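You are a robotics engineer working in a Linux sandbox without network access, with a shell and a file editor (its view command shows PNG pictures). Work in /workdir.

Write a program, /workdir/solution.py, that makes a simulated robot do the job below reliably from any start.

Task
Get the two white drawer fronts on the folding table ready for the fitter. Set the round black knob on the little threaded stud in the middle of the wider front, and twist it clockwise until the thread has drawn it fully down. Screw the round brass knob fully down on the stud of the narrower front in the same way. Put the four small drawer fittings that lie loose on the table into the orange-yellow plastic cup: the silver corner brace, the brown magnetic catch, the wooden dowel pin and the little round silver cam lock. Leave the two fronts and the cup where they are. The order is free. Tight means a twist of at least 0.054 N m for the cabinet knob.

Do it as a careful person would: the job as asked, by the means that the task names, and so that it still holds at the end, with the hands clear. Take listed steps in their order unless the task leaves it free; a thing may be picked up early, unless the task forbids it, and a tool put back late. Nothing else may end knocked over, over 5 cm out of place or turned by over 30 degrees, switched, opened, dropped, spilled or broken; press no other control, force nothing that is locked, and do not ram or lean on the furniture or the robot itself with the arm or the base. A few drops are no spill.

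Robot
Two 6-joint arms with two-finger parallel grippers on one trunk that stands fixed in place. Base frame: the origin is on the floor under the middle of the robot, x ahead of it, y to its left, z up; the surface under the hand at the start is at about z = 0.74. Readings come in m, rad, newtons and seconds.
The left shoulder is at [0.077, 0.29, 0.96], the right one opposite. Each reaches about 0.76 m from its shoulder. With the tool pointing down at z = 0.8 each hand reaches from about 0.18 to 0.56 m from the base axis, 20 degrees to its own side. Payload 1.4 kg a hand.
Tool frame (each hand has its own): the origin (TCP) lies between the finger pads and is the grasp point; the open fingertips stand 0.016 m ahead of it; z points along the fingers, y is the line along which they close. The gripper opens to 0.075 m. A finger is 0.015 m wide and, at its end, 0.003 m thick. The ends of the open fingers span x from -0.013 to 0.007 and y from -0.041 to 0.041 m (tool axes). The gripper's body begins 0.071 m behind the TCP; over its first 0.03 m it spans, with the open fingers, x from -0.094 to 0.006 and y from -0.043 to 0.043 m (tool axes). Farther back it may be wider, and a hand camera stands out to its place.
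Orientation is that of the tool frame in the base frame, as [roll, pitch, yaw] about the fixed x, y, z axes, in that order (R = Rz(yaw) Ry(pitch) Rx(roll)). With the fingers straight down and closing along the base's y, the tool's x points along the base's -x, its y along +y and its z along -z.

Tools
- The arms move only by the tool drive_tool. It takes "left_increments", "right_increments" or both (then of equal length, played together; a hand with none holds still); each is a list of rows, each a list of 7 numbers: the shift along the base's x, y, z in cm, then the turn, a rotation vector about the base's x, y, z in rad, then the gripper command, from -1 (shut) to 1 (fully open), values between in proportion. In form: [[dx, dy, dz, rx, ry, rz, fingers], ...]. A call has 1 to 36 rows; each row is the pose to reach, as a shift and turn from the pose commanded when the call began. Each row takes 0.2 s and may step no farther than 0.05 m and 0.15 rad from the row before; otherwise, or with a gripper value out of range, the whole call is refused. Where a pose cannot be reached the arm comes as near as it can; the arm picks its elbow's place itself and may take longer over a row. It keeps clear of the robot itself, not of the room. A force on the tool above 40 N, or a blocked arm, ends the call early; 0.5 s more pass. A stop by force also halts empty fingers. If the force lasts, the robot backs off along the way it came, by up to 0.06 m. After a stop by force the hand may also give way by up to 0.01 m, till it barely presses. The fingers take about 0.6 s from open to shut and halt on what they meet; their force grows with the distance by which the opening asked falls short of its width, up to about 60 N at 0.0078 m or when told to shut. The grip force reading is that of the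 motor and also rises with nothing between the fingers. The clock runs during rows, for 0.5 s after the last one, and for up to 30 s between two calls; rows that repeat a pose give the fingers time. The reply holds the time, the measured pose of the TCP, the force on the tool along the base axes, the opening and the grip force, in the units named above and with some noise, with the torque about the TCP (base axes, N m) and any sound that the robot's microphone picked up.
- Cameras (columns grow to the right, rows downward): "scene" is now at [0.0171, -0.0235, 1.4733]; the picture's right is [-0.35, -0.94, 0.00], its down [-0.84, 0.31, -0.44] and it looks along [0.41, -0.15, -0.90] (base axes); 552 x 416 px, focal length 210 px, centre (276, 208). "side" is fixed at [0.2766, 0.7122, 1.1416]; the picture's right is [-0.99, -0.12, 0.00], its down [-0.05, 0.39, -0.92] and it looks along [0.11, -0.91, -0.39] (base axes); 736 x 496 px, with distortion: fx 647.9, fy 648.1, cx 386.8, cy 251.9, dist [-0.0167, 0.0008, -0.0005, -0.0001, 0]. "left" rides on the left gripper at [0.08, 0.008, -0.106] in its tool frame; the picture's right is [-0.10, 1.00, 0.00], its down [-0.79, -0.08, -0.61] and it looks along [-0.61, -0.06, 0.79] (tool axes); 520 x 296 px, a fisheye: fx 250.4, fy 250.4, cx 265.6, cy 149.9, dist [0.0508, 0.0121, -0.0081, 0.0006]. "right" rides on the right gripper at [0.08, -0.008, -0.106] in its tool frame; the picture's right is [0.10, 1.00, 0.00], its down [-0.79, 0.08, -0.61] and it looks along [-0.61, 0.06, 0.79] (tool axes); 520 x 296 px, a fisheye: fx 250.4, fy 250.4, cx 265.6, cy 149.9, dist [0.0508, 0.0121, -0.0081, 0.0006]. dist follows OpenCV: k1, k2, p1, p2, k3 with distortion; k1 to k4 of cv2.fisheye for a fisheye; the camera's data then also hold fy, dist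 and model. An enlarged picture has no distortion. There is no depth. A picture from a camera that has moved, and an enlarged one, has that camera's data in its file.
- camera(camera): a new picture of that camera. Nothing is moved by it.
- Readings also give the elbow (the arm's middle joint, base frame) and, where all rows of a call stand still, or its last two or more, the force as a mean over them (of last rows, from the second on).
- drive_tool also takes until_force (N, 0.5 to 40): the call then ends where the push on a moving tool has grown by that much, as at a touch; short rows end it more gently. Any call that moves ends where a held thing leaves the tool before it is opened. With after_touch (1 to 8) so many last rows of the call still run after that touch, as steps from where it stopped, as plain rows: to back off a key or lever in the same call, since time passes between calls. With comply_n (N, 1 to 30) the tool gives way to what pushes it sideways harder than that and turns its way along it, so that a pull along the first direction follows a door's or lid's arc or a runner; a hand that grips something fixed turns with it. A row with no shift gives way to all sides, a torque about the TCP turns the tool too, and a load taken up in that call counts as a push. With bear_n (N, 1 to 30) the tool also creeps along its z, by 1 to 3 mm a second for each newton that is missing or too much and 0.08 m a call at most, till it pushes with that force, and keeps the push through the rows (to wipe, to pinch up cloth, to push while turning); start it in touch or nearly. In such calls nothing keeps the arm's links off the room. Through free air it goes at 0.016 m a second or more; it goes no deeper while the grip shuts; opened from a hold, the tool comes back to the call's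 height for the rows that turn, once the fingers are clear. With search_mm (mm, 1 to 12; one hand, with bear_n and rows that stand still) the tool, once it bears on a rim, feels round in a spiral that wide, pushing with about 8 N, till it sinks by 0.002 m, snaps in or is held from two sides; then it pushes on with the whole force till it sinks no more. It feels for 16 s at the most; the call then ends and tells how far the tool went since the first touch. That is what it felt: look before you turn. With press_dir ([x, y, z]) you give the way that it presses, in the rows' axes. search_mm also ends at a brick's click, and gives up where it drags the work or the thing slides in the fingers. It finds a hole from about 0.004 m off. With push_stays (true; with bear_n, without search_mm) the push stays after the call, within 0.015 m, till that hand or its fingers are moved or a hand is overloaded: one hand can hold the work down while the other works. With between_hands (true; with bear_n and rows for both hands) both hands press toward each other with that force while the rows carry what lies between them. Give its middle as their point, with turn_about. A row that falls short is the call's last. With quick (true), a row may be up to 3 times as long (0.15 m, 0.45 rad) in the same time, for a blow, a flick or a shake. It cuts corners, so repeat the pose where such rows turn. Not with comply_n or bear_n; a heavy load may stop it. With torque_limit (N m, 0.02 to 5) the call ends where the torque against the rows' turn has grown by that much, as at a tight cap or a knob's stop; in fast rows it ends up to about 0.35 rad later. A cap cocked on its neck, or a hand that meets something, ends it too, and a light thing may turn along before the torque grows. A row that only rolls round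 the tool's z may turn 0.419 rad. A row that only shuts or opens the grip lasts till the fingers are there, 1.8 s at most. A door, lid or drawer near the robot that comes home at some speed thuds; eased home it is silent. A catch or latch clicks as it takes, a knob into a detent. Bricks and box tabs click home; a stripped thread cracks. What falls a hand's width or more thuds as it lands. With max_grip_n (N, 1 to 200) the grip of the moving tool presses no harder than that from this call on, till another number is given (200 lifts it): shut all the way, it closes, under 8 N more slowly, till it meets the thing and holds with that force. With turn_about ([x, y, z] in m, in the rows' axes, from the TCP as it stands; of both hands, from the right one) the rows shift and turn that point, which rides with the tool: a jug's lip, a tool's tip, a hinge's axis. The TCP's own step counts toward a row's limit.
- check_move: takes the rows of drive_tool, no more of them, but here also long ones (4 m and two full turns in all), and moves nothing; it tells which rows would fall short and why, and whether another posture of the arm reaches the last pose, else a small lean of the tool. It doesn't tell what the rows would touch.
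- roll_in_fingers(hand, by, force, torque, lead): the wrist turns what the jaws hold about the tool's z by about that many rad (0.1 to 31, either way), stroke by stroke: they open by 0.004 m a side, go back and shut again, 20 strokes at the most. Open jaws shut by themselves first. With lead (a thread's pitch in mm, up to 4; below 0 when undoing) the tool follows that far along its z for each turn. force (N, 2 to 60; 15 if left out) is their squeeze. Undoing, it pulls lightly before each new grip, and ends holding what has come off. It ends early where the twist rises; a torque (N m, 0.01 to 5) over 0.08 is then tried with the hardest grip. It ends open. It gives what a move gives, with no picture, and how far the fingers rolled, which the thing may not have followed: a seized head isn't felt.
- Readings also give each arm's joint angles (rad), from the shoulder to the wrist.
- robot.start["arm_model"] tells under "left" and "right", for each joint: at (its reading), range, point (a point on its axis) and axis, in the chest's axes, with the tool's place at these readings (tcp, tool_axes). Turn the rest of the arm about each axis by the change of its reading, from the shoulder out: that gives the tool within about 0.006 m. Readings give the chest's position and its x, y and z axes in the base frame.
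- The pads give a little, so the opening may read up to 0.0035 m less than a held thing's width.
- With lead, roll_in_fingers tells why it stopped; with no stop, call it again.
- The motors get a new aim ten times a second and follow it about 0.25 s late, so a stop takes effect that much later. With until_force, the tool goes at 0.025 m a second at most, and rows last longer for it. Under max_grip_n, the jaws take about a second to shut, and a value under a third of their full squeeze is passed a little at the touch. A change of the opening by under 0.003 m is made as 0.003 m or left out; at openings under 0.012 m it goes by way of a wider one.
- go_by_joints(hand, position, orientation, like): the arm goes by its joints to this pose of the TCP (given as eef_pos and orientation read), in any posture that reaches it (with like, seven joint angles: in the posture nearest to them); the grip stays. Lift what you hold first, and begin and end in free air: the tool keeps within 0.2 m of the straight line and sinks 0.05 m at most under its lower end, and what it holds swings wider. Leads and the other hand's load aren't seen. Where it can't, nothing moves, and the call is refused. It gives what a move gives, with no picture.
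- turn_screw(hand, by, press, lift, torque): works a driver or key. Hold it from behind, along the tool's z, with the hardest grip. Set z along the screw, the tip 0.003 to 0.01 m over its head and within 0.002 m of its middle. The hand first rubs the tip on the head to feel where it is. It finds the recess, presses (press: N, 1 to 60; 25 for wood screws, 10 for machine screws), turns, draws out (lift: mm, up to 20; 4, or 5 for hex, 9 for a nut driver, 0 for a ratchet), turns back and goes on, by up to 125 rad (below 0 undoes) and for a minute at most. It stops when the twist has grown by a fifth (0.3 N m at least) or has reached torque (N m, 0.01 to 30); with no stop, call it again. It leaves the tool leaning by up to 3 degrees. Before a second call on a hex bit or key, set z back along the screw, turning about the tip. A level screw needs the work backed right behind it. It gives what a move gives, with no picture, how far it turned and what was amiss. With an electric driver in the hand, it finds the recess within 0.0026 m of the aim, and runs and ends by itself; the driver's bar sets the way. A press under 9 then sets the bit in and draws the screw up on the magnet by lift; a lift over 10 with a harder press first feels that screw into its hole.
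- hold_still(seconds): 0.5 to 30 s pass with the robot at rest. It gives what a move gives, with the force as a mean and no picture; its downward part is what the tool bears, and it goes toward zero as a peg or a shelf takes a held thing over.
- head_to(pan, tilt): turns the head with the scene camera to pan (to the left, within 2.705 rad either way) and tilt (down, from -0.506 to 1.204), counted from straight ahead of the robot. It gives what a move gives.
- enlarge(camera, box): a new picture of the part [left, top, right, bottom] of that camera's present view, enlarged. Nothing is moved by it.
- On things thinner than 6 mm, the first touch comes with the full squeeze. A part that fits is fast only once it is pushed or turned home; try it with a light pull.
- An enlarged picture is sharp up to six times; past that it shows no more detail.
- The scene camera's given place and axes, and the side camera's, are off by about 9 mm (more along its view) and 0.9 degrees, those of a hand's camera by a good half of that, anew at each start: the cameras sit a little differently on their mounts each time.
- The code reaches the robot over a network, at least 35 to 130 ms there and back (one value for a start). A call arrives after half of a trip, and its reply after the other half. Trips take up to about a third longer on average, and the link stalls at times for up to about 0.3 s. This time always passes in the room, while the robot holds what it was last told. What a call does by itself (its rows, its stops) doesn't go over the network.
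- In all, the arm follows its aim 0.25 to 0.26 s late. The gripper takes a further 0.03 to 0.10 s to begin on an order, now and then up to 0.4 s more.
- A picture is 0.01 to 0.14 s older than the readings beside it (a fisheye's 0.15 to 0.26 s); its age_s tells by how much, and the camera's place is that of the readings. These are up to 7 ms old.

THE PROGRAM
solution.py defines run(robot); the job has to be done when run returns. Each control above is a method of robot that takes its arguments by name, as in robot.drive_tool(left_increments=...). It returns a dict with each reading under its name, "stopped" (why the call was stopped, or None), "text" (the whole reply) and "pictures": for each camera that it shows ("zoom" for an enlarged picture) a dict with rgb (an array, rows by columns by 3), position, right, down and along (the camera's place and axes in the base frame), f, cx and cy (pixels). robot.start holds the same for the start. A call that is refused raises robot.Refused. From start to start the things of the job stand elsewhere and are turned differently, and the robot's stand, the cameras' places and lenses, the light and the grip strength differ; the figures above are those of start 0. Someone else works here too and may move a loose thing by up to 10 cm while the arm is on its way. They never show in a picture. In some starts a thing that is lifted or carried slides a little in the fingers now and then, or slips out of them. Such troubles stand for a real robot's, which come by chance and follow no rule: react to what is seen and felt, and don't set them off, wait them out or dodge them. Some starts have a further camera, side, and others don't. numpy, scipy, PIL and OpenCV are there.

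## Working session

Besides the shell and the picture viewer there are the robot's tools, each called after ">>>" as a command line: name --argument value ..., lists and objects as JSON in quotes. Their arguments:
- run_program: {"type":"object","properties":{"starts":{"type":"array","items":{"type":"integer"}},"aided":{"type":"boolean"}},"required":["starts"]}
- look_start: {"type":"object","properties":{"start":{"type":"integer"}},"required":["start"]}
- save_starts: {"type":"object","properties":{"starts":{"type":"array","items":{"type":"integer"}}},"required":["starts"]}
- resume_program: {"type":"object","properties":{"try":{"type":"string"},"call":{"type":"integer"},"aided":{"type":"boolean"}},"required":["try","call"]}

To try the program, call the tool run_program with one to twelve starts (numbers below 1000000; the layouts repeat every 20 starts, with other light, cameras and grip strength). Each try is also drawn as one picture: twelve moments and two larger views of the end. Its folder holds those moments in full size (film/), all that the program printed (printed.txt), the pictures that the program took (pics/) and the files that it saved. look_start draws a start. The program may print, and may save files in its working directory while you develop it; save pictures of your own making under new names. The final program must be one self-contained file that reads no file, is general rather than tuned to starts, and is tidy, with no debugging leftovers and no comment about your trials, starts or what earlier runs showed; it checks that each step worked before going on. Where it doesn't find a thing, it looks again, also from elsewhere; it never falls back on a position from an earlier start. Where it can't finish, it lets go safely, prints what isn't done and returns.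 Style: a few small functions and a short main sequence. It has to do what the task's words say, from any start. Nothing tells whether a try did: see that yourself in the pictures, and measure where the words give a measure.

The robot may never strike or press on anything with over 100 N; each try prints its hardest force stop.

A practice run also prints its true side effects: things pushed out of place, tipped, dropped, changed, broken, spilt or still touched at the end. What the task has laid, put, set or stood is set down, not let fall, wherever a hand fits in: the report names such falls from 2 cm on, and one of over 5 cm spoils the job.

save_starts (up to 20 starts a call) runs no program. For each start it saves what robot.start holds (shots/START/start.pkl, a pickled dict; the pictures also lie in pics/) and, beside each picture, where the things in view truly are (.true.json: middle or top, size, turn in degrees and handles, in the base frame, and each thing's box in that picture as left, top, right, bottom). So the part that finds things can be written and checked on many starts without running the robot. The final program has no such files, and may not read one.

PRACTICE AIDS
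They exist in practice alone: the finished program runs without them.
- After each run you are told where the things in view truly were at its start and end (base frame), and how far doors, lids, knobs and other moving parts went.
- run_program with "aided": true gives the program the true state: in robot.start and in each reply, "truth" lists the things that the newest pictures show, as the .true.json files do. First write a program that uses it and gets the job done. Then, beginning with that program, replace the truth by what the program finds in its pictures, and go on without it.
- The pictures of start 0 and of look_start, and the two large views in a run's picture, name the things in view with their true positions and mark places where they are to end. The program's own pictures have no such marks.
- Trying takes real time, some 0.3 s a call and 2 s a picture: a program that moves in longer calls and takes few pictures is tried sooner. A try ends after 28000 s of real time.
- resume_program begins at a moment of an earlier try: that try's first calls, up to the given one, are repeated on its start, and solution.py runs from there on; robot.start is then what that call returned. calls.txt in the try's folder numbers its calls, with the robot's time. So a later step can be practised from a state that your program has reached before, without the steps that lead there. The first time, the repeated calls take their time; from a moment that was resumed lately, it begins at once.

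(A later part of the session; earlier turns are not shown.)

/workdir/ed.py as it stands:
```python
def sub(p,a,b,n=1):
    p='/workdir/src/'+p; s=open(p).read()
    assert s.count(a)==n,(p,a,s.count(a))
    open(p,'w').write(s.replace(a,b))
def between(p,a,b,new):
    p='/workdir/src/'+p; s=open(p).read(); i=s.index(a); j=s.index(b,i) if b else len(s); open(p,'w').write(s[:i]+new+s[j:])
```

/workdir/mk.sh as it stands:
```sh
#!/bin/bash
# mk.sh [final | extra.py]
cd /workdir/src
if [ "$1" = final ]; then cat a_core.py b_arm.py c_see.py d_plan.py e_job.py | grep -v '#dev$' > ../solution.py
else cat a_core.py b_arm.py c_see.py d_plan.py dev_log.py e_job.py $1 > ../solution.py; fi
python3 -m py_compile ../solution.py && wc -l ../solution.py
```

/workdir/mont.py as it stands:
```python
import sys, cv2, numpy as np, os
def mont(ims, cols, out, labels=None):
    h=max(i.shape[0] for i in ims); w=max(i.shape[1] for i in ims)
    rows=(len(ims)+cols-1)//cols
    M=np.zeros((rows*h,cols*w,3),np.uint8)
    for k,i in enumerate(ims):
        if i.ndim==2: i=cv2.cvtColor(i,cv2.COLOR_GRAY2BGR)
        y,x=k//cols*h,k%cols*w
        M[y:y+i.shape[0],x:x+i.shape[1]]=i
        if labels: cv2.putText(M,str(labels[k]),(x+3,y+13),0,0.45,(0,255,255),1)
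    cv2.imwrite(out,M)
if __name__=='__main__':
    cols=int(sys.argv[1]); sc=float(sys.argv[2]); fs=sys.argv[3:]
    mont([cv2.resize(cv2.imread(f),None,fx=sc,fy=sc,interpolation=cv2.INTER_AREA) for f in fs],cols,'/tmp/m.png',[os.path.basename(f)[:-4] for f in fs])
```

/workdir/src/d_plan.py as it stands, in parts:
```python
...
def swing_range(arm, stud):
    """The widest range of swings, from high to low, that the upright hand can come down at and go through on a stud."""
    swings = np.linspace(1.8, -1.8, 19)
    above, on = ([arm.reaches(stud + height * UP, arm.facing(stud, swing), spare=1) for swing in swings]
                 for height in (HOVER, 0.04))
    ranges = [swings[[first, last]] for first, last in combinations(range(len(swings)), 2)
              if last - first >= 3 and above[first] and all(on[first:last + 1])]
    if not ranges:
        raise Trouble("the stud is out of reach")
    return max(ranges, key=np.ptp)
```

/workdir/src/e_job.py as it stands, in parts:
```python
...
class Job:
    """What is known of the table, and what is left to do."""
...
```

```bash
cd /workdir && python3 - <<'E'
from ed import *
sub('d_plan.py','if last - first >= 3 and above','if last - first >= 2 and above')
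E
cat src/dev_430.py src/dev_near.py; head -70 runs/028_start451/calls.txt | cut -c1-110; echo; grep -n head_to runs/027_start413/calls.txt | cut -c1-100
```

```text
def run(robot):
    robot.start['pictures']=robot.camera(camera='scene')['pictures']
    robot=Spy(robot); job=Job(robot); job.to_do=['black knob']; job.failures['black knob']=1
    job.survey(0); job.look_closer()
    try: print(fetch(job,'black knob',job.arms[1]))
    except Trouble as e: print(e)
    dump(robot)


FITTINGS=()
_init=Job.__init__
def _new(s,r):
    _init(s,r)
    forced=int(r.start['pictures']['scene']['rgb'].sum())%2
    print('forced',forced)
    if forced: s.failures.update(list(FRONT_OF))
Job.__init__=_new
1 3.8 s drive_tool
2 5.5 s drive_tool
3 6.8 s head_to
4 6.9 s enlarge
5 13.4 s enlarge
6 13.6 s enlarge
7 13.7 s enlarge
8 13.8 s enlarge
9 39.6 s drive_tool
10 43.9 s drive_tool
11 45.0 s hold_still
12 45.1 s enlarge
13 47.6 s drive_tool
14 48.7 s hold_still
15 48.9 s enlarge
16 51.2 s drive_tool
17 52.3 s hold_still
18 52.4 s enlarge
19 56.8 s drive_tool
20 58.0 s hold_still
21 58.1 s enlarge
22 61.1 s drive_tool
23 62.3 s hold_still
24 62.4 s enlarge
25 64.8 s drive_tool
26 65.9 s hold_still
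27 66.0 s enlarge
28 69.2 s drive_tool
29 70.3 s hold_still
30 70.5 s enlarge
31 72.2 s drive_tool
32 75.8 s drive_tool
33 77.0 s hold_still
34 77.1 s enlarge
35 79.0 s drive_tool
36 80.1 s hold_still
37 80.2 s enlarge
38 81.7 s drive_tool
39 83.8 s drive_tool
40 89.8 s drive_tool
41 91.0 s drive_tool
42 92.2 s head_to
43 92.3 s enlarge
44 97.1 s enlarge
45 97.3 s enlarge
46 97.4 s enlarge
47 97.6 s enlarge
48 119.3 s drive_tool
49 123.5 s drive_tool
50 124.8 s hold_still
51 124.9 s enlarge
52 127.4 s drive_tool
53 128.5 s hold_still
54 128.6 s enlarge
55 133.0 s drive_tool
56 134.1 s hold_still
57 134.2 s enlarge
58 137.3 s drive_tool
59 138.4 s hold_still
60 138.6 s enlarge
61 141.0 s drive_tool
62 142.2 s hold_still
63 142.3 s enlarge
64 145.5 s drive_tool
65 146.6 s hold_still
66 146.8 s enlarge
67 150.0 s drive_tool
68 151.1 s hold_still
69 151.2 s enlarge
70 153.2 s drive_tool

3:3 9.5 s head_to
42:42 91.8 s head_to
73:73 161.6 s head_to
435:435 857.0 s head_to
473:473 943.6 s head_to
517:517 1036.2 s head_to
582:582 1167.8 s head_to
```

```bash
cd /workdir && cat > src/dev_resume.py <<'E'


_init,_at,_run=Job.__init__,Job.at_hand,run
def _new(s,r):
    _init(s,r); s.to_do=['dowel']; s.failures['dowel']=1
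Job.__init__=_new
Job.at_hand=lambda s:[n for n in _at(s) if n=='dowel']
def run(robot):
    robot.start['pictures']=robot.camera(camera='scene')['pictures']
    _run(robot)
E
./mk.sh dev_resume.py
```

```text
1536 ../solution.py
```

>>> resume_program --try "028_start451" --call 41 --aided true

```text
start 451: the program ran to its end; ended at 262 s after 85 calls; force stops 0; side effects: none; picture: runs/036_start451/film.png
truly, at the start (base frame, m): deep drawer front middle [0.51, -0.11, 0.749], turned 90.0 degrees; small drawer front middle [0.5, 0.19, 0.749], turned 90.0 degrees; corner brace middle [0.64, -0.15, 0.746], turned 0.0 degrees; parts cup middle [0.66, 0.04, 0.77], turned 0.0 degrees; magnetic catch middle [0.64, -0.08, 0.746], turned 0.0 degrees; dowel pin middle [0.63, 0.16, 0.745], turned 0.0 degrees; cam lock middle [0.63, 0.23, 0.746], turned 0.0 degrees; cabinet knob middle [0.37, 0.13, 0.754], turned 0.0 degrees; cabinet knob middle [0.37, -0.05, 0.754], turned 0.0 degrees
truly, at the end (base frame, m): deep drawer front middle [0.51, -0.11, 0.749], turned 90.0 degrees; small drawer front middle [0.5, 0.19, 0.749], turned 90.0 degrees; corner brace middle [0.64, -0.15, 0.746], turned 0.0 degrees; parts cup middle [0.66, 0.032, 0.77], turned -1.0 degrees; magnetic catch middle [0.64, -0.08, 0.746], turned 0.0 degrees; dowel pin middle [0.668, 0.021, 0.749], turned -31.0 degrees; cam lock middle [0.63, 0.23, 0.746], turned 0.0 degrees; cabinet knob middle [0.37, 0.13, 0.754], turned 0.0 degrees
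truly, parts that move: heat pump remote power button slides from 0 (shut) to 3 (open) mm: -0 at the start, -0 to -0 on the way, -0 at the end; heat pump remote warmer button slides from 0 (shut) to 3 (open) mm: -0 at the start, -0 to -0 on the way, -0 at the end
Done.
```

>>> resume_program --try "027_start413" --call 41 --aided true

```text
start 413: the program ran to its end; ended at 267 s after 85 calls; force stops 0; side effects: none; picture: runs/037_start413/film.png
truly, at the start (base frame, m): deep drawer front middle [0.46, -0.21, 0.749], turned 90.0 degrees; small drawer front middle [0.45, 0.09, 0.749], turned 90.0 degrees; corner brace middle [0.59, -0.25, 0.746], turned 0.0 degrees; parts cup middle [0.61, -0.06, 0.77], turned 0.0 degrees; magnetic catch middle [0.59, -0.18, 0.746], turned 0.0 degrees; dowel pin middle [0.58, 0.06, 0.745], turned 0.0 degrees; cam lock middle [0.58, 0.13, 0.746], turned 0.0 degrees; cabinet knob middle [0.32, -0.15, 0.754], turned 0.0 degrees; cabinet knob middle [0.32, 0.03, 0.754], turned 0.0 degrees
truly, at the end (base frame, m): deep drawer front middle [0.46, -0.21, 0.749], turned 90.0 degrees; small drawer front middle [0.45, 0.09, 0.749], turned 90.0 degrees; corner brace middle [0.59, -0.25, 0.746], turned 0.0 degrees; parts cup middle [0.61, -0.061, 0.77], turned 1.0 degrees; magnetic catch middle [0.59, -0.18, 0.746], turned 0.0 degrees; dowel pin middle [0.618, -0.071, 0.748], turned -35.0 degrees; cam lock middle [0.58, 0.13, 0.746], turned 0.0 degrees; cabinet knob middle [0.32, -0.15, 0.754], turned 0.0 degrees
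truly, parts that move: left nail slides from 0 (shut) to 26 (open) mm: 0 at the start, 0 to 0 on the way, 0 at the end; heat pump remote power button slides from 0 (shut) to 3 (open) mm: -0 at the start, -0 to -0 on the way, -0 at the end; heat pump remote warmer button slides from 0 (shut) to 3 (open) mm: -0 at the start, -0 to -0 on the way, -0 at the end
Done.
```

```bash
cd /workdir && for d in runs/036_start451 runs/037_start413; do echo == $d; grep -v -E 'learn|surprise|rest |fronts|in cup' $d/dev.txt | cut -c1-210 | head -40; done
```

```text
== runs/036_start451
  found cup [(0.78, 666, 44, 740, 0, '*'), (0.78, 664, 43, 740, 0), (0.19, 333, 154, 740, 0)]
  found dowel [(0.62, 686, 107, 740, 0, '*'), (0.54, 684, 100, 740, 10), (0.4, 625, 426, 740, 101), (0.31, 682, -4, 740, 145)]
  found cam lock [(0.72, 632, 233, 740, 6, '*'), (0.36, 655, -146, 740, 0), (0.3, 306, -27, 740, -14), (0.27, 304, 443, 740, 96)]
  found catch [(0.8, 647, -78, 740, 2, '*'), (0.66, 659, -76, 740, 5), (0.43, 686, 103, 740, 1), (0.38, 686, 104, 740, 21)]
  found brace [(0.67, 649, -147, 740, 1, '*'), (0.39, 301, 410, 740, 276), (0.34, 255, 288, 740, 239), (0.28, 313, -360, 740, 86)]
  found black knob [(0.8, 376, -50, 740, 0, '*'), (0.28, 297, -275, 740, 0), (0.27, 297, -275, 740, 0), (0.26, 288, 293, 740, 0)]
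  found brass knob [(0.77, 374, 129, 740, 0, '*')]
== dowel 6 34 91.0
mount left [0.9 1.6 2.3]
  look dowel [(0.83, 688, 106, 740, -1, 0)]
    # 31 [('dowel ', [0.68, 0.102, 0.745], 0.0, 0, 0.74)]
  grasp left [668.3 113.2 760.3] z [ 31.5 -24.4] y [ 14.4  51.9 -19.6] 23.5 tilt 0.0 slanted
   spot dowel 0.65 [ 1.9 -3. ] -0.0
   spot dowel 0.64 [ 2.1 -4.4] 1.2
    settled 3 [-0.5 -0.3 -3. ] [-2.2  1.6 -2. ]
  down 1.0 4.0 # 43 t 176.4 tcp [672.6 104.5 764.3] z [ 32.6 -22.9] j6 0.239 F [-4.2  0.7  2.1] T [-0.07 -0.02 -0.03] w 0.0231 0.0
  touch 4.0 lean 44.0 off [-9.3  4.6 -0.2]
  down 1.0 0.9 # 46 t 180.8 tcp [664.  109.1 765.2] z [ 32.5 -23.1] j6 0.236 F [-3.1  0.1  2.1] T [0.03 0.03 0.02] w 0.0231 0.0
  gripped # 49 t 185.3 tcp [665.4 109.3 764.2] z [ 33.  -23.3] j6 0.237 F [ 0.  -0.3  1.2] T [0.02 0.02 0.01] w 0.0078 39.9
   spot cup 0.74 [  6.6 -13.2] 0.0
   round cup [-5.   1.5  1.8] [0. 0.] 0.89
  release lean 44.0 low 29.0 cup [667.1  32.8 741.8] [665.6  44.5 740. ] room 8.5
    settled 1 [-0.4 -0.5 -0.4] [-1.9 -6.9  2.8]
   # 72 [('parts ', [0.66, 0.032, 0.77], -1.0, 0, 0.74), ('dowel ', [0.671, 0.023, 0.773], -26.0, 3, 0.767)]
  found cup [(0.83, 666, 36, 740, 0, '*'), (0.81, 664, 36, 740, 0), (0.2, 333, 154, 740, 0)]
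  found dowel [(0.43, 630, 376, 740, 85), (0.27, 679, -9, 740, 144), (0.27, 679, -9, 740, 144)]
  found cam lock [(0.72, 632, 233, 740, 0, '*'), (0.35, 655, -147, 740, 12), (0.3, 304, 158, 740, 114), (0.29, 295, 352, 740, 96)]
  found catch [(0.79, 647, -78, 740, 2, '*'), (0.67, 659, -76, 740, 5), (0.47, 622, 380, 740, 86), (0.32, 633, 358, 740, 167)]
  found brace [(0.66, 648, -147, 740, 1, '*'), (0.37, 302, 414, 740, 266), (0.31, 308, -48, 740, 275), (0.31, 256, 290, 740, 238)]
  found black knob [(0.81, 376, -50, 740, 0, '*'), (0.28, 297, -274, 740, 0), (0.28, 297, -274, 740, 0), (0.26, 288, 293, 740, 0)]
  found brass knob [(0.77, 374, 129, 740, 0, '*')]
END [] 244
== runs/037_start413
  found cup [(0.8, 615, -58, 740, 0, '*'), (0.8, 614, -58, 740, 0), (0.23, 303, 15, 740, 0)]
  found dowel [(0.58, 608, 3, 740, 176, '*'), (0.57, 606, 4, 740, -4), (0.54, 586, 277, 740, 95), (0.45, 617, 266, 740, -1)]
  found cam lock [(0.57, 587, 132, 740, -6, '*'), (0.42, 577, -250, 740, 100), (0.42, 576, -249, 740, 100), (0.29, 774, -379, 740, 126)]
  found catch [(0.75, 596, -179, 740, 4, '*'), (0.71, 607, -183, 740, 1), (0.46, 580, 273, 740, 98), (0.37, 600, 6, 740, 174)]
  found brace [(0.71, 596, -250, 740, 1, '*'), (0.6, 604, -183, 740, 180), (0.36, 242, -391, 740, 94), (0.36, 276, -320, 740, 274)]
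  found black knob [(0.79, 325, -147, 740, 0, '*'), (0.31, 575, -173, 740, 0), (0.27, 231, -2, 740, 0), (0.25, 233, -166, 740, 0)]
  found brass knob [(0.8, 326, 33, 740, 0, '*')]
== dowel 6 34 90.6
mount left [-0.2 -3.  -0.2]
  look dowel [(0.92, 612, 2, 740, 173, 0)]
    # 31 [('dowel ', [0.601, 0.002, 0.745], -7.0, 0, 0.74)]
  grasp left [591.3   9.9 760.3] z [ 34.7 -19.5] y [  6.7  53.4 -19.6] 23.5 tilt 0.0 slanted
   spot dowel 0.64 [2.3 0.1] 172.8
   spot dowel 0.76 [ 1.8 -2.1] 174.0
    settled 2 [0.2 0.2 0.9] [-2.9  2.8  4.6]
  down 1.0 3.0 # 42 t 177.2 tcp [594.4   7.1 763.3] z [ 35.  -18.8] j6 0.518 F [-3.9  1.8  4.5] T [ 0.08 -0.04  0.11] w 0.0229 0.0
  touch 3.0 lean 44.0 off [-5.7  2.5 -0.2]
  down 1.0 0.5 # 45 t 181.4 tcp [588.1  10.6 763.8] z [ 35.2 -18.9] j6 0.52 F [ 6.1 -2.6 -1. ] T [0.05 0.08 0.01] w 0.0229 0.0
  down 4.0 -0.1 # 46 t 183.0 tcp [588.7   9.  763.2] z [ 35.2 -18.8] j6 0.52 F [-6.8  2.9  2.1] T [-0.03 -0.07 -0.01] w 0.0229 0.0
  gripped # 49 t 187.6 tcp [589.9   8.5 762.3] z [ 35.3 -18.6] j6 0.525 F [-2.1  1.3  1.1] T [0.01 0.02 0.03] w 0.0078 41.6
   spot cup 0.7 [ 6.3 -9. ] 0.0
   round cup [-4.3  3.7  3.1] [0. 0.] 0.89
  release lean 48.0 low 29.0 cup [616.7 -63.1 743.1] [614.7 -57.9 740. ] room 9.0
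    settled 2 [-0.8 -1.  -1.8] [ 0.7  1.1 -2.1]
   # 72 [('parts ', [0.61, -0.061, 0.77], 1.0, 0, 0.74), ('dowel ', [0.621, -0.07, 0.777], -33.0, 7, 0.77)]
  found cup [(0.82, 616, -61, 740, 0, '*'), (0.81, 615, -60, 740, 0), (0.23, 303, 13, 740, 0)]
  found dowel [(0.32, 586, 278, 740, 92), (0.3, 617, 266, 740, 0), (0.29, 616, 266, 740, 0)]
  found cam lock [(0.55, 587, 131, 740, -6, '*'), (0.42, 576, -249, 740, 108), (0.3, 567, -176, 740, 78), (0.29, 773, -379, 740, 118)]
  found catch [(0.72, 596, -179, 740, 4, '*'), (0.69, 607, -182, 740, 1), (0.45, 581, 276, 740, 89), (0.34, 619, 268, 740, -3)]
  found brace [(0.67, 595, -250, 740, 1, '*'), (0.59, 604, -184, 740, 179), (0.36, 242, -391, 740, 94), (0.36, 275, -320, 740, 274)]
  found black knob [(0.8, 325, -147, 740, 0, '*'), (0.36, 576, -172, 740, 0), (0.26, 230, -2, 740, 0), (0.26, 233, -167, 740, 0)]
  found brass knob [(0.81, 326, 33, 740, 0, '*'), (0.19, 748, 94, 740, 0)]
END [] 261
```

View /workdir/runs/036_start451/film.png

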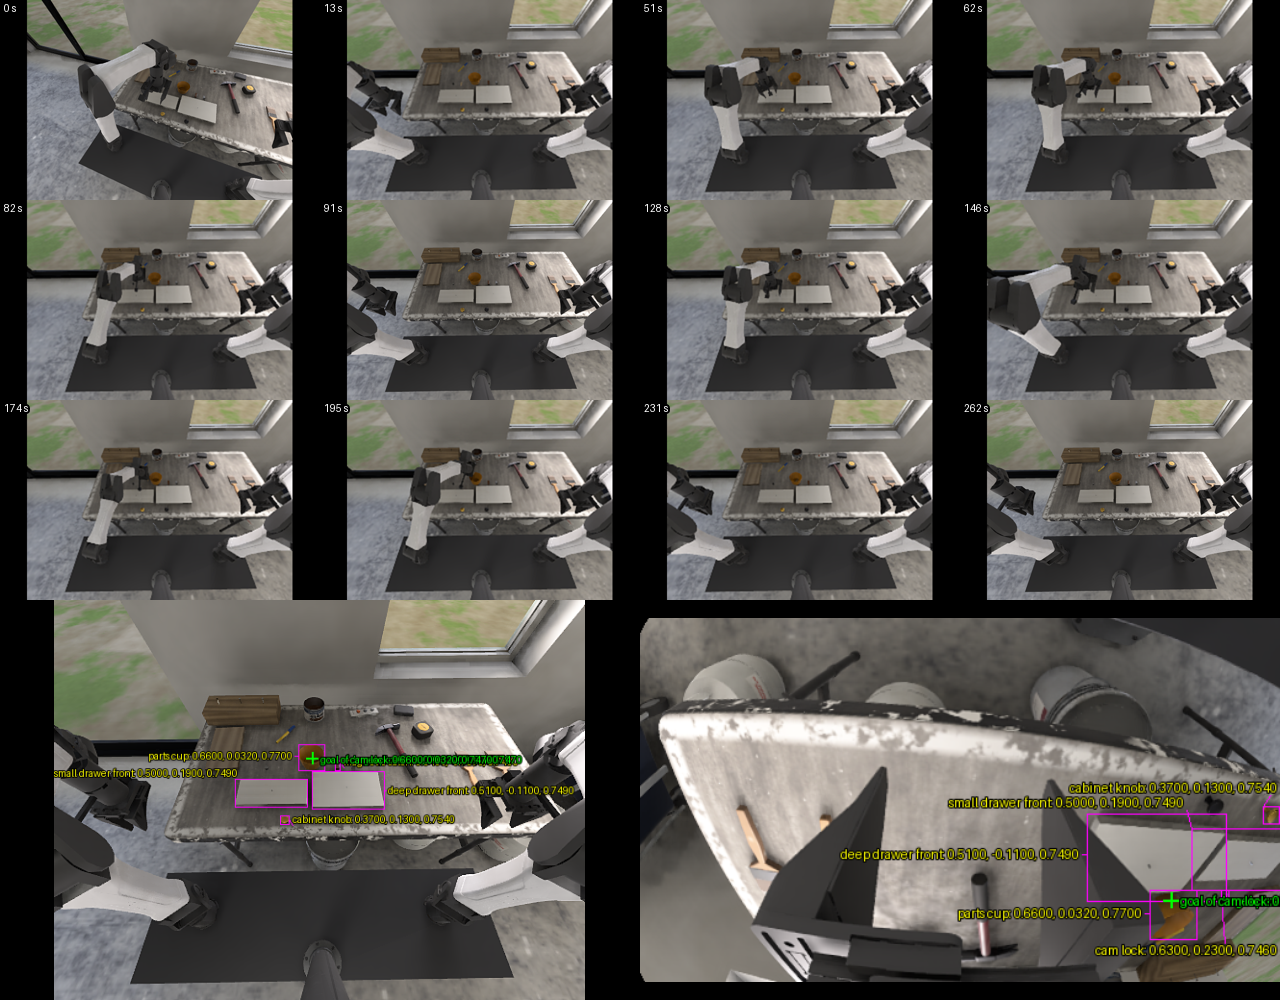

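```bash
cd /workdir && ./mk.sh final && awk 'length>120' solution.py; grep -n -E '#dev|log\(|tell\(|keep\(|state\(|open\(|pickle|truth' solution.py; python3 -m pyflakes solution.py 2>&1 | head; cp solution.py /tmp/final_b.py; rm -rf src_final_b; cp -r src src_final_b; ls runs | sed 's/.*start//' | sort -n | uniq | tail -3; ls shots | sort -n | tail -3
```

```text
1446 ../solution.py
562:    return cv2.GaussianBlur(np.log(np.maximum(view.rgb, 0) + 10), (0, 0), blur)
580:    usual = np.median(tints(np.log(view.rgb[::16, ::16] + 10))[view.free[::16, ::16] > 0], 0)
python3.13: No module named pyflakes
447
451
456
18
19
430
```

>>> run_program --starts '[500,501,502,503,504,505,506,507,508,509,510,511]'

```text
start 500: the program ran to its end; ended at 1004 s after 541 calls; force stops 0; side effects: none; picture: runs/038_start500/film.png
truly, at the start (base frame, m): deep drawer front middle [0.41, -0.16, 0.749], turned 90.0 degrees; small drawer front middle [0.4, 0.14, 0.749], turned 90.0 degrees; corner brace middle [0.54, -0.2, 0.746], turned 0.0 degrees; parts cup middle [0.56, -0.01, 0.77], turned 0.0 degrees; magnetic catch middle [0.54, -0.13, 0.746], turned 0.0 degrees; dowel pin middle [0.53, 0.11, 0.745], turned 0.0 degrees; cam lock middle [0.53, 0.18, 0.746], turned 0.0 degrees; cabinet knob middle [0.27, -0.1, 0.754], turned 0.0 degrees; cabinet knob middle [0.27, 0.08, 0.754], turned 0.0 degrees
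truly, at the end (base frame, m): deep drawer front middle [0.412, -0.158, 0.749], turned 89.0 degrees; small drawer front middle [0.406, 0.142, 0.749], turned 87.0 degrees; corner brace middle [0.569, 0.002, 0.763], turned 32.0 degrees; parts cup middle [0.56, -0.01, 0.77], turned 0.0 degrees; magnetic catch middle [0.556, 0.004, 0.75], turned 8.0 degrees; dowel pin middle [0.55, -0.026, 0.749], turned 3.0 degrees; cam lock middle [0.579, -0.017, 0.752], turned -29.0 degrees; cabinet knob middle [0.412, -0.158, 0.774], turned 62.0 degrees; cabinet knob middle [0.406, 0.142, 0.774], turned 122.0 degrees; sash brush middle [0.491, -0.7, 0.748], turned 0.0 degrees; claw hammer middle [0.62, -0.416, 0.754], turned 12.0 degrees
truly, parts that move: heat pump remote power button slides from 0 (shut) to 3 (open) mm: -0 at the start, -0 to -0 on the way, -0 at the end; left nail slides from 0 (shut) to 26 (open) mm: 0 at the start, 0 to 0 on the way, 0 at the end
black knob: the hand has touched nothing
Done.

start 501: the program ran to its end; ended at 825 s after 463 calls; force stops 0; side effects: magnetic catch was let fall 2 cm into its place; picture: runs/038_start501/film.png
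truly, at the start (base frame, m): deep drawer front middle [0.46, -0.11, 0.749], turned 90.0 degrees; small drawer front middle [0.45, 0.19, 0.749], turned 90.0 degrees; corner brace middle [0.59, -0.15, 0.746], turned 0.0 degrees; parts cup middle [0.61, 0.04, 0.77], turned 0.0 degrees; magnetic catch middle [0.59, -0.08, 0.746], turned 0.0 degrees; dowel pin middle [0.58, 0.16, 0.745], turned 0.0 degrees; cam lock middle [0.58, 0.23, 0.746], turned 0.0 degrees; cabinet knob middle [0.32, 0.13, 0.754], turned 0.0 degrees; cabinet knob middle [0.32, -0.05, 0.754], turned 0.0 degrees; sash brush middle [0.541, -0.65, 0.748], turned 0.0 degrees
truly, at the end (base frame, m): deep drawer front middle [0.461, -0.106, 0.749], turned 87.0 degrees; small drawer front middle [0.456, 0.192, 0.749], turned 86.0 degrees; corner brace middle [0.627, 0.052, 0.759], turned 13.0 degrees; parts cup middle [0.612, 0.042, 0.77], turned -1.0 degrees; magnetic catch middle [0.603, 0.045, 0.75], turned 61.0 degrees; dowel pin middle [0.611, 0.015, 0.749], turned -2.0 degrees; cam lock middle [0.64, 0.034, 0.752], turned -11.0 degrees; cabinet knob middle [0.456, 0.192, 0.774], turned 91.0 degrees; sash brush middle [0.541, -0.65, 0.748], turned 0.0 degrees
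truly, parts that move: heat pump remote power button slides from 0 (shut) to 3 (open) mm: -0 at the start, -0 to -0 on the way, -0 at the end; heat pump remote warmer button slides from 0 (shut) to 3 (open) mm: -0 at the start, -0 to -0 on the way, -0 at the end; heat pump remote cooler button slides from 0 (shut) to 3 (open) mm: -0 at the start, -0 to -0 on the way, -0 at the end; left nail slides from 0 (shut) to 26 (open) mm: 0 at the start, 0 to 0 on the way, 0 at the end
Done.

start 502: the program ran to its end; ended at 779 s after 406 calls; force stops 0; side effects: none; picture: runs/038_start502/film.png
truly, at the start (base frame, m): deep drawer front middle [0.41, -0.16, 0.749], turned 90.0 degrees; small drawer front middle [0.4, 0.14, 0.749], turned 90.0 degrees; corner brace middle [0.54, -0.2, 0.746], turned 0.0 degrees; parts cup middle [0.56, -0.01, 0.77], turned 0.0 degrees; magnetic catch middle [0.54, -0.13, 0.746], turned 0.0 degrees; dowel pin middle [0.53, 0.11, 0.745], turned 0.0 degrees; cam lock middle [0.53, 0.18, 0.746], turned 0.0 degrees; cabinet knob middle [0.27, 0.08, 0.754], turned 0.0 degrees; cabinet knob middle [0.27, -0.1, 0.754], turned 0.0 degrees; sash brush middle [0.491, -0.7, 0.748], turned 0.0 degrees
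truly, at the end (base frame, m): deep drawer front middle [0.41, -0.158, 0.749], turned 89.0 degrees; small drawer front middle [0.405, 0.139, 0.749], turned 86.0 degrees; corner brace middle [0.558, -0.001, 0.763], turned 16.0 degrees; parts cup middle [0.56, -0.01, 0.77], turned 0.0 degrees; magnetic catch middle [0.568, 0.0, 0.75], turned 20.0 degrees; dowel pin middle [0.555, -0.027, 0.749], turned -21.0 degrees; cam lock middle [0.582, -0.017, 0.752], turned -23.0 degrees; cabinet knob middle [0.41, -0.158, 0.774], turned 79.0 degrees; sash brush middle [0.491, -0.7, 0.748], turned 0.0 degrees; cabinet knob middle [0.405, 0.139, 0.774], turned 120.0 degrees; claw hammer middle [0.62, -0.416, 0.754], turned 12.0 degrees
truly, parts that move: heat pump remote power button slides from 0 (shut) to 3 (open) mm: -0 at the start, -0 to -0 on the way, -0 at the end; left nail slides from 0 (shut) to 26 (open) mm: 0 at the start, 0 to 0 on the way, 0 at the end
Done.

start 503: the program ran to its end; ended at 1008 s after 533 calls; force stops 0; side effects: none; picture: runs/038_start503/film.png
truly, at the start (base frame, m): deep drawer front middle [0.41, -0.16, 0.749], turned 90.0 degrees; small drawer front middle [0.4, 0.14, 0.749], turned 90.0 degrees; corner brace middle [0.54, -0.2, 0.746], turned 0.0 degrees; parts cup middle [0.56, -0.01, 0.77], turned 0.0 degrees; magnetic catch middle [0.54, -0.13, 0.746], turned 0.0 degrees; dowel pin middle [0.53, 0.11, 0.745], turned 0.0 degrees; cam lock middle [0.53, 0.18, 0.746], turned 0.0 degrees; cabinet knob middle [0.27, 0.08, 0.754], turned 0.0 degrees; cabinet knob middle [0.27, -0.1, 0.754], turned 0.0 degrees
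truly, at the end (base frame, m): deep drawer front middle [0.409, -0.16, 0.749], turned 88.0 degrees; small drawer front middle [0.397, 0.14, 0.749], turned 86.0 degrees; corner brace middle [0.569, -0.006, 0.759], turned 1.0 degrees; parts cup middle [0.56, -0.01, 0.77], turned 0.0 degrees; magnetic catch middle [0.549, 0.004, 0.752], turned 33.0 degrees; dowel pin middle [0.566, -0.027, 0.749], turned -36.0 degrees; cam lock middle [0.588, -0.023, 0.751], turned -25.0 degrees; cabinet knob middle [0.409, -0.16, 0.774], turned 79.0 degrees; cabinet knob middle [0.397, 0.14, 0.774], turned -150.0 degrees; sash brush middle [0.491, -0.7, 0.748], turned 0.0 degrees; claw hammer middle [0.62, -0.416, 0.754], turned 12.0 degrees
truly, parts that move: left nail slides from 0 (shut) to 26 (open) mm: 0 at the start, 0 to 0 on the way, 0 at the end; middle nail slides from 0 (shut) to 26 (open) mm: 0 at the start, 0 to 0 on the way, 0 at the end; heat pump remote power button slides from 0 (shut) to 3 (open) mm: -0 at the start, -0 to -0 on the way, -0 at the end
brass knob: stopped in row 6 (left hand): the held thing left the tool; the commanded pose is now the measured one
Done.

start 504: the program ran to its end; ended at 898 s after 476 calls; force stops 0; side effects: cam lock was let fall 3 cm into its place; picture: runs/038_start504/film.png
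truly, at the start (base frame, m): deep drawer front middle [0.46, -0.26, 0.749], turned 90.0 degrees; small drawer front middle [0.45, 0.04, 0.749], turned 90.0 degrees; corner brace middle [0.59, -0.3, 0.746], turned 0.0 degrees; parts cup middle [0.61, -0.11, 0.77], turned 0.0 degrees; magnetic catch middle [0.59, -0.23, 0.746], turned 0.0 degrees; dowel pin middle [0.58, 0.01, 0.745], turned 0.0 degrees; cam lock middle [0.58, 0.08, 0.746], turned 0.0 degrees; cabinet knob middle [0.32, -0.2, 0.754], turned 0.0 degrees; cabinet knob middle [0.32, -0.02, 0.754], turned 0.0 degrees
truly, at the end (base frame, m): deep drawer front middle [0.466, -0.256, 0.749], turned 88.0 degrees; small drawer front middle [0.46, 0.041, 0.749], turned 82.0 degrees; corner brace middle [0.625, -0.104, 0.763], turned 21.0 degrees; parts cup middle [0.611, -0.112, 0.77], turned 0.0 degrees; magnetic catch middle [0.614, -0.108, 0.75], turned 4.0 degrees; dowel pin middle [0.598, -0.088, 0.749], turned 29.0 degrees; cam lock middle [0.586, -0.128, 0.751], turned -128.0 degrees; cabinet knob middle [0.466, -0.256, 0.774], turned 85.0 degrees
truly, parts that move: middle nail slides from 0 (shut) to 26 (open) mm: 0 at the start, 0 to 0 on the way, 0 at the end; heat pump remote power button slides from 0 (shut) to 3 (open) mm: -0 at the start, -0 to -0 on the way, -0 at the end; heat pump remote warmer button slides from 0 (shut) to 3 (open) mm: -0 at the start, -0 to -0 on the way, -0 at the end; heat pump remote cooler button slides from 0 (shut) to 3 (open) mm: -0 at the start, -0 to -0 on the way, -0 at the end
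brass knob: out of reach
Done.

start 505: the program ran to its end; ended at 745 s after 406 calls; force stops 0; side effects: none; picture: runs/038_start505/film.png
truly, at the start (base frame, m): deep drawer front middle [0.41, -0.16, 0.749], turned 90.0 degrees; small drawer front middle [0.4, 0.14, 0.749], turned 90.0 degrees; corner brace middle [0.54, -0.2, 0.746], turned 0.0 degrees; parts cup middle [0.56, -0.01, 0.77], turned 0.0 degrees; magnetic catch middle [0.54, -0.13, 0.746], turned 0.0 degrees; dowel pin middle [0.53, 0.11, 0.745], turned 0.0 degrees; cam lock middle [0.53, 0.18, 0.746], turned 0.0 degrees; cabinet knob middle [0.27, -0.1, 0.754], turned 0.0 degrees; cabinet knob middle [0.27, 0.08, 0.754], turned 0.0 degrees
truly, at the end (base frame, m): deep drawer front middle [0.41, -0.16, 0.749], turned 88.0 degrees; small drawer front middle [0.395, 0.135, 0.749], turned 85.0 degrees; corner brace middle [0.561, -0.007, 0.763], turned 30.0 degrees; parts cup middle [0.561, -0.01, 0.77], turned 0.0 degrees; magnetic catch middle [0.571, -0.003, 0.75], turned 21.0 degrees; dowel pin middle [0.538, -0.014, 0.749], turned -79.0 degrees; cam lock middle [0.577, -0.018, 0.75], turned 25.0 degrees; cabinet knob middle [0.395, 0.135, 0.774], turned 120.0 degrees; cabinet knob middle [0.41, -0.16, 0.774], turned 79.0 degrees; sash brush middle [0.491, -0.7, 0.748], turned 0.0 degrees; claw hammer middle [0.62, -0.416, 0.754], turned 12.0 degrees; oak tread sample middle [0.65, 0.38, 0.75], turned 3.0 degrees
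truly, parts that move: left nail slides from 0 (shut) to 26 (open) mm: 0 at the start, 0 to 0 on the way, 0 at the end; heat pump remote power button slides from 0 (shut) to 3 (open) mm: -0 at the start, -0 to -0 on the way, -0 at the end; heat pump remote warmer button slides from 0 (shut) to 3 (open) mm: -0 at the start, -0 to -0 on the way, -0 at the end; heat pump remote cooler button slides from 0 (shut) to 3 (open) mm: -0 at the start, -0 to -0 on the way, -0 at the end
Done.

start 506: the program ran to its end; ended at 893 s after 461 calls; force stops 0; side effects: none; picture: runs/038_start506/film.png
truly, at the start (base frame, m): deep drawer front middle [0.41, -0.16, 0.749], turned 90.0 degrees; small drawer front middle [0.4, 0.14, 0.749], turned 90.0 degrees; corner brace middle [0.54, -0.2, 0.746], turned 0.0 degrees; parts cup middle [0.56, -0.01, 0.77], turned 0.0 degrees; magnetic catch middle [0.54, -0.13, 0.746], turned 0.0 degrees; dowel pin middle [0.53, 0.11, 0.745], turned 0.0 degrees; cam lock middle [0.53, 0.18, 0.746], turned 0.0 degrees; cabinet knob middle [0.27, -0.1, 0.754], turned 0.0 degrees; cabinet knob middle [0.27, 0.08, 0.754], turned 0.0 degrees
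truly, at the end (base frame, m): deep drawer front middle [0.41, -0.16, 0.749], turned 88.0 degrees; small drawer front middle [0.398, 0.139, 0.749], turned 88.0 degrees; corner brace middle [0.578, -0.004, 0.764], turned 42.0 degrees; parts cup middle [0.562, -0.011, 0.77], turned 0.0 degrees; magnetic catch middle [0.566, 0.006, 0.75], turned -3.0 degrees; dowel pin middle [0.568, -0.027, 0.749], turned -28.0 degrees; cam lock middle [0.578, -0.013, 0.751], turned -9.0 degrees; cabinet knob middle [0.41, -0.16, 0.774], turned 80.0 degrees; cabinet knob middle [0.398, 0.139, 0.774], turned -135.0 degrees; sash brush middle [0.491, -0.7, 0.748], turned 0.0 degrees; claw hammer middle [0.62, -0.416, 0.754], turned 12.0 degrees
truly, parts that move: heat pump remote power button slides from 0 (shut) to 3 (open) mm: -0 at the start, -0 to -0 on the way, -0 at the end; heat pump remote warmer button slides from 0 (shut) to 3 (open) mm: -0 at the start, -0 to -0 on the way, -0 at the end; heat pump remote cooler button slides from 0 (shut) to 3 (open) mm: -0 at the start, -0 to -0 on the way, -0 at the end
brass knob: the stud is not where it was
Done.

start 507: the program ran to its end; ended at 881 s after 458 calls; force stops 0; side effects: dowel pin was let fall 2 cm into its place; picture: runs/038_start507/film.png
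truly, at the start (base frame, m): deep drawer front middle [0.41, -0.26, 0.749], turned 90.0 degrees; small drawer front middle [0.4, 0.04, 0.749], turned 90.0 degrees; corner brace middle [0.54, -0.3, 0.746], turned 0.0 degrees; parts cup middle [0.56, -0.11, 0.77], turned 0.0 degrees; magnetic catch middle [0.54, -0.23, 0.746], turned 0.0 degrees; dowel pin middle [0.53, 0.01, 0.745], turned 0.0 degrees; cam lock middle [0.53, 0.08, 0.746], turned 0.0 degrees; cabinet knob middle [0.27, -0.02, 0.754], turned 0.0 degrees; cabinet knob middle [0.27, -0.2, 0.754], turned 0.0 degrees
truly, at the end (base frame, m): deep drawer front middle [0.413, -0.258, 0.749], turned 87.0 degrees; small drawer front middle [0.41, 0.041, 0.749], turned 83.0 degrees; corner brace middle [0.573, -0.117, 0.757], turned 10.0 degrees; parts cup middle [0.56, -0.11, 0.77], turned 0.0 degrees; magnetic catch middle [0.566, -0.093, 0.756], turned 4.0 degrees; dowel pin middle [0.555, -0.117, 0.749], turned -49.0 degrees; cam lock middle [0.536, -0.111, 0.751], turned 133.0 degrees; cabinet knob middle [0.413, -0.258, 0.774], turned 83.0 degrees
truly, parts that move: left nail slides from 0 (shut) to 26 (open) mm: 0 at the start, 0 to 0 on the way, 0 at the end; heat pump remote power button slides from 0 (shut) to 3 (open) mm: -0 at the start, -0 to -0 on the way, -0 at the end; right nail slides from 0 (shut) to 26 (open) mm: 0 at the start, 0 to 0 on the way, 0 at the end
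dowel: the dowel is not where it was
Done.

start 508: the program ran to its end; ended at 781 s after 409 calls; force stops 0; side effects: none; picture: runs/038_start508/film.png
truly, at the start (base frame, m): deep drawer front middle [0.41, -0.16, 0.749], turned 90.0 degrees; small drawer front middle [0.4, 0.14, 0.749], turned 90.0 degrees; corner brace middle [0.54, -0.2, 0.746], turned 0.0 degrees; parts cup middle [0.56, -0.01, 0.77], turned 0.0 degrees; magnetic catch middle [0.54, -0.13, 0.746], turned 0.0 degrees; dowel pin middle [0.53, 0.11, 0.745], turned 0.0 degrees; cam lock middle [0.53, 0.18, 0.746], turned 0.0 degrees; cabinet knob middle [0.27, -0.1, 0.754], turned 0.0 degrees; cabinet knob middle [0.27, 0.08, 0.754], turned 0.0 degrees
truly, at the end (base frame, m): deep drawer front middle [0.409, -0.158, 0.749], turned 85.0 degrees; small drawer front middle [0.398, 0.144, 0.749], turned 86.0 degrees; corner brace middle [0.575, 0.006, 0.767], turned 33.0 degrees; parts cup middle [0.56, -0.01, 0.77], turned 0.0 degrees; magnetic catch middle [0.573, -0.001, 0.756], turned 27.0 degrees; dowel pin middle [0.548, -0.008, 0.75], turned -43.0 degrees; cam lock middle [0.572, -0.022, 0.75], turned -44.0 degrees; cabinet knob middle [0.398, 0.144, 0.774], turned 120.0 degrees; sash brush middle [0.491, -0.7, 0.748], turned 0.0 degrees; cabinet knob middle [0.409, -0.158, 0.774], turned 77.0 degrees; claw hammer middle [0.62, -0.416, 0.754], turned 12.0 degrees
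truly, parts that move: left nail slides from 0 (shut) to 26 (open) mm: 0 at the start, 0 to 0 on the way, 0 at the end; middle nail slides from 0 (shut) to 26 (open) mm: 0 at the start, 0 to 0 on the way, 0 at the end; heat pump remote power button slides from 0 (shut) to 3 (open) mm: -0 at the start, -0 to -0 on the way, -0 at the end
Done.

start 509: the program ran to its end; ended at 855 s after 467 calls; force stops 0; side effects: none; picture: runs/038_start509/film.png
truly, at the start (base frame, m): deep drawer front middle [0.41, -0.16, 0.749], turned 90.0 degrees; small drawer front middle [0.4, 0.14, 0.749], turned 90.0 degrees; corner brace middle [0.54, -0.2, 0.746], turned 0.0 degrees; parts cup middle [0.56, -0.01, 0.77], turned 0.0 degrees; magnetic catch middle [0.54, -0.13, 0.746], turned 0.0 degrees; dowel pin middle [0.53, 0.11, 0.745], turned 0.0 degrees; cam lock middle [0.53, 0.18, 0.746], turned 0.0 degrees; cabinet knob middle [0.27, 0.08, 0.754], turned 0.0 degrees; cabinet knob middle [0.27, -0.1, 0.754], turned 0.0 degrees
truly, at the end (base frame, m): deep drawer front middle [0.411, -0.152, 0.749], turned 87.0 degrees; small drawer front middle [0.412, 0.15, 0.749], turned 84.0 degrees; corner brace middle [0.569, 0.004, 0.763], turned 29.0 degrees; parts cup middle [0.56, -0.01, 0.77], turned 0.0 degrees; magnetic catch middle [0.558, 0.003, 0.75], turned 18.0 degrees; dowel pin middle [0.568, -0.021, 0.749], turned -30.0 degrees; cam lock middle [0.581, -0.024, 0.76], turned -24.0 degrees; cabinet knob middle [0.412, 0.15, 0.774], turned 118.0 degrees; cabinet knob middle [0.411, -0.152, 0.774], turned 78.0 degrees; sash brush middle [0.491, -0.7, 0.748], turned 0.0 degrees; claw hammer middle [0.62, -0.416, 0.754], turned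 12.0 degrees
truly, parts that move: heat pump remote power button slides from 0 (shut) to 3 (open) mm: -0 at the start, -0 to -0 on the way, -0 at the end; left nail slides from 0 (shut) to 26 (open) mm: 0 at the start, 0 to 0 on the way, 0 at the end; heat pump remote warmer button slides from 0 (shut) to 3 (open) mm: -0 at the start, -0 to -0 on the way, -0 at the end; heat pump remote cooler button slides from 0 (shut) to 3 (open) mm: -0 at the start, -0 to -0 on the way, -0 at the end
dowel: the dowel is not where it was
Done.

start 510: the program ran to its end; ended at 900 s after 485 calls; force stops 0; side effects: none; picture: runs/038_start510/film.png
truly, at the start (base frame, m): deep drawer front middle [0.41, -0.21, 0.749], turned 90.0 degrees; small drawer front middle [0.4, 0.09, 0.749], turned 90.0 degrees; corner brace middle [0.54, -0.25, 0.746], turned 0.0 degrees; parts cup middle [0.56, -0.06, 0.77], turned 0.0 degrees; magnetic catch middle [0.54, -0.18, 0.746], turned 0.0 degrees; dowel pin middle [0.53, 0.06, 0.745], turned 0.0 degrees; cam lock middle [0.53, 0.13, 0.746], turned 0.0 degrees; cabinet knob middle [0.27, 0.03, 0.754], turned 0.0 degrees; cabinet knob middle [0.27, -0.15, 0.754], turned 0.0 degrees
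truly, at the end (base frame, m): deep drawer front middle [0.411, -0.208, 0.749], turned 87.0 degrees; small drawer front middle [0.405, 0.092, 0.749], turned 86.0 degrees; corner brace middle [0.56, -0.057, 0.763], turned 24.0 degrees; parts cup middle [0.56, -0.06, 0.77], turned 0.0 degrees; magnetic catch middle [0.563, -0.049, 0.75], turned 25.0 degrees; dowel pin middle [0.559, -0.076, 0.748], turned -19.0 degrees; cam lock middle [0.588, -0.074, 0.752], turned -119.0 degrees; cabinet knob middle [0.411, -0.208, 0.774], turned 79.0 degrees; claw hammer middle [0.62, -0.466, 0.754], turned 12.0 degrees; sash brush middle [0.491, -0.75, 0.748], turned 0.0 degrees
truly, parts that move: left nail slides from 0 (shut) to 26 (open) mm: 0 at the start, 0 to 0 on the way, 0 at the end; heat pump remote power button slides from 0 (shut) to 3 (open) mm: -0 at the start, -0 to -0 on the way, -0 at the end; heat pump remote warmer button slides from 0 (shut) to 3 (open) mm: -0 at the start, -0 to -0 on the way, -0 at the end; heat pump remote cooler button slides from 0 (shut) to 3 (open) mm: -0 at the start, -0 to -0 on the way, -0 at the end
cam lock: the cam lock is not where it was
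Done.

start 511: the program ran to its end; ended at 1012 s after 550 calls; force stops 0; side effects: corner brace was let fall 4 cm into its place; picture: runs/038_start511/film.png
truly, at the start (base frame, m): deep drawer front middle [0.51, -0.11, 0.749], turned 90.0 degrees; small drawer front middle [0.5, 0.19, 0.749], turned 90.0 degrees; corner brace middle [0.64, -0.15, 0.746], turned 0.0 degrees; parts cup middle [0.66, 0.04, 0.77], turned 0.0 degrees; magnetic catch middle [0.64, -0.08, 0.746], turned 0.0 degrees; dowel pin middle [0.63, 0.16, 0.745], turned 0.0 degrees; cam lock middle [0.63, 0.23, 0.746], turned 0.0 degrees; cabinet knob middle [0.37, 0.13, 0.754], turned 0.0 degrees; cabinet knob middle [0.37, -0.05, 0.754], turned 0.0 degrees
truly, at the end (base frame, m): deep drawer front middle [0.503, -0.111, 0.749], turned 87.0 degrees; small drawer front middle [0.495, 0.197, 0.749], turned 88.0 degrees; corner brace middle [0.669, 0.043, 0.752], turned 7.0 degrees; parts cup middle [0.66, 0.04, 0.77], turned 0.0 degrees; magnetic catch middle [0.651, 0.061, 0.75], turned 25.0 degrees; dowel pin middle [0.675, 0.03, 0.749], turned -1.0 degrees; cam lock middle [0.68, 0.018, 0.75], turned -40.0 degrees; cabinet knob middle [0.495, 0.197, 0.774], turned 116.0 degrees
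truly, parts that move: middle nail slides from 0 (shut) to 26 (open) mm: 0 at the start, 0 to 0 on the way, 0 at the end; left nail slides from 0 (shut) to 26 (open) mm: 0 at the start, 0 to 0 on the way, 0 at the end; heat pump remote power button slides from 0 (shut) to 3 (open) mm: -0 at the start, -0 to -0 on the way, -0 at the end; heat pump remote warmer button slides from 0 (shut) to 3 (open) mm: -0 at the start, -0 to -0 on the way, -0 at the end; heat pump remote cooler button slides from 0 (shut) to 3 (open) mm: -0 at the start, -0 to -0 on the way, -0 at the end
Done.
```

```bash
cd /workdir; cat t_end.py; cat t_end2.py; grep -n head_to runs/038_start506/calls.txt runs/038_start500/calls.txt runs/038_start504/calls.txt; ls runs/038_start506/pics | head -5; ls runs/038_start506/pics | wc -l
```

```text
import sys, glob, json, cv2, numpy as np
from PIL import Image
import solution as S
from mont import mont
def load(f):
    d=json.load(open(f[:-4]+'.json')); d=dict(d); d['rgb']=np.array(Image.open(f).convert('RGB')); return d
ims,labels=[],[]
for r in sys.argv[1:]:
    fs=sorted(glob.glob(f'{r}/pics/*_zoom.png'), key=lambda f:int(f.split('/')[-1].split('_')[0]))
    sc=[f for f in fs if json.load(open(f[:-4]+'.json'))['position'][2]>1.3]
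    pics=[load(f) for f in sc[-5:]]
    view=S.View(pics[0]); middle=view.on_level(view.centre,S.TABLE)
    fronts=[S.candidates([view],n,S.grid(middle,0.16,(3,5)),0.09,4) for n in S.FRONT_OF.values()]
    pairs=[(a*b,w,n) for (a,w),(b,n) in S.product(*fronts) if min(a,b)>0.45 and w.distance(n.place)>0.05]
    tw,_,fronts=S.fit_fronts(view,max(pairs,key=lambda p:p[0])[1:],(0.007,0.012),(0.02,0.05),14)
    tiles=[S.View(p) for p in pics[1:]]
    for t in tiles: t.nudge(tw)
    for f in fronts:
        p=S.at_height(f.place,S.FACE)
        v=S.best_view(tiles,p)
        near=S.close_up(v,p+0.012*S.UP,80,0.0006)
        im=np.clip(near.rgb,0,255).astype(np.uint8)[...,::-1].copy()
        c=near.pixels(p).astype(int); cv2.drawMarker(im,tuple(map(int,c)),(0,0,255),0,7,1)
        ims.append(im); labels.append(r[-3:]+' '+f.name[:4])
mont(ims,8,'/tmp/m.png',labels)
import sys, glob, json, cv2, numpy as np
from mont import mont
ims,labels=[],[]
for r in sys.argv[1:]:
    fs=sorted(glob.glob(f'{r}/pics/*_zoom.png'), key=lambda f:int(f.split('/')[-1].split('_')[0]))
    js=[json.load(open(f[:-4]+'.json')) for f in fs]
    # last close-up of each run of hand pictures near a stud: near box pictures, split by side of table
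    hand=[(f,j) for f,j in zip(fs,js) if j['position'][2]<1.2]
    fmax=max(j['f'] for f,j in hand)
    near=[(f,j) for f,j in hand if j['f']>0.97*fmax]
    last={}
    for f,j in near:
        im=cv2.imread(f); h,w=im.shape[:2]
        c=im[int(h*.3):int(h*.6),int(w*.4):int(w*.6)].reshape(-1,3).astype(float)
        brass=np.mean((c[:,2]+10)/(c[:,0]+10)>1.8)>0.15
        last[brass]=f
    for k in (False,True):
        im=cv2.imread(last[k]); h,w=im.shape[:2]
        ims.append(cv2.resize(im[int(h*.15):int(h*.9),int(w*.125):int(w*.875)],(210,210),interpolation=cv2.INTER_AREA)); labels.append(r[-3:]+' '+last[k].split('/')[-1][:3])
mont(ims,6,'/tmp/m.png',labels)
runs/038_start506/calls.txt:3:3 9.0 s head_to
runs/038_start506/calls.txt:324:324 596.5 s head_to
runs/038_start506/calls.txt:454:454 861.5 s head_to
runs/038_start500/calls.txt:3:3 9.3 s head_to
runs/038_start500/calls.txt:247:247 442.8 s head_to
runs/038_start500/calls.txt:534:534 970.6 s head_to
runs/038_start504/calls.txt:3:3 8.4 s head_to
runs/038_start504/calls.txt:408:408 757.6 s head_to
runs/038_start504/calls.txt:469:469 868.5 s head_to
000_left.json
000_left.png
000_right.json
000_right.png
000_scene.json
192
```

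```bash
cd /workdir && python3 t_end2.py runs/038_* && cp /tmp/m.png /tmp/m2.png && python3 t_end.py runs/038_* && ls runs/038_start506/pics/*zoom.png | awk -F/ '{print $NF}' | tr '\n' ' '
```

```text
005_zoom.png 006_zoom.png 008_zoom.png 009_zoom.png 010_zoom.png 016_zoom.png 019_zoom.png 023_zoom.png 027_zoom.png 031_zoom.png 034_zoom.png 038_zoom.png 043_zoom.png 046_zoom.png 061_zoom.png 087_zoom.png 090_zoom.png 104_zoom.png 129_zoom.png 132_zoom.png 136_zoom.png 139_zoom.png 142_zoom.png 146_zoom.png 149_zoom.png 154_zoom.png 157_zoom.png 172_zoom.png 197_zoom.png 200_zoom.png 216_zoom.png 238_zoom.png 242_zoom.png 247_zoom.png 252_zoom.png 257_zoom.png 264_zoom.png 276_zoom.png 278_zoom.png 292_zoom.png 294_zoom.png 307_zoom.png 309_zoom.png 319_zoom.png 322_zoom.png 325_zoom.png 328_zoom.png 331_zoom.png 336_zoom.png 338_zoom.png 344_zoom.png 347_zoom.png 351_zoom.png 357_zoom.png 362_zoom.png 368_zoom.png 369_zoom.png 371_zoom.png 372_zoom.png 373_zoom.png 378_zoom.png 381_zoom.png 384_zoom.png 387_zoom.png 390_zoom.png 393_zoom.png 396_zoom.png 401_zoom.png 404_zoom.png 409_zoom.png 414_zoom.png 419_zoom.png 427_zoom.png 439_zoom.png 441_zoom.png 455_zoom.png 457_zoom.png 469_zoom.png 471_zoom.png 480_zoom.png 483_zoom.png 486_zoom.png 489_zoom.png 492_zoom.png 495_zoom.png 499_zoom.png 501_zoom.png 505_zoom.png 506_zoom.png 507_zoom.png 508_zoom.png 509_zoom.png 
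```

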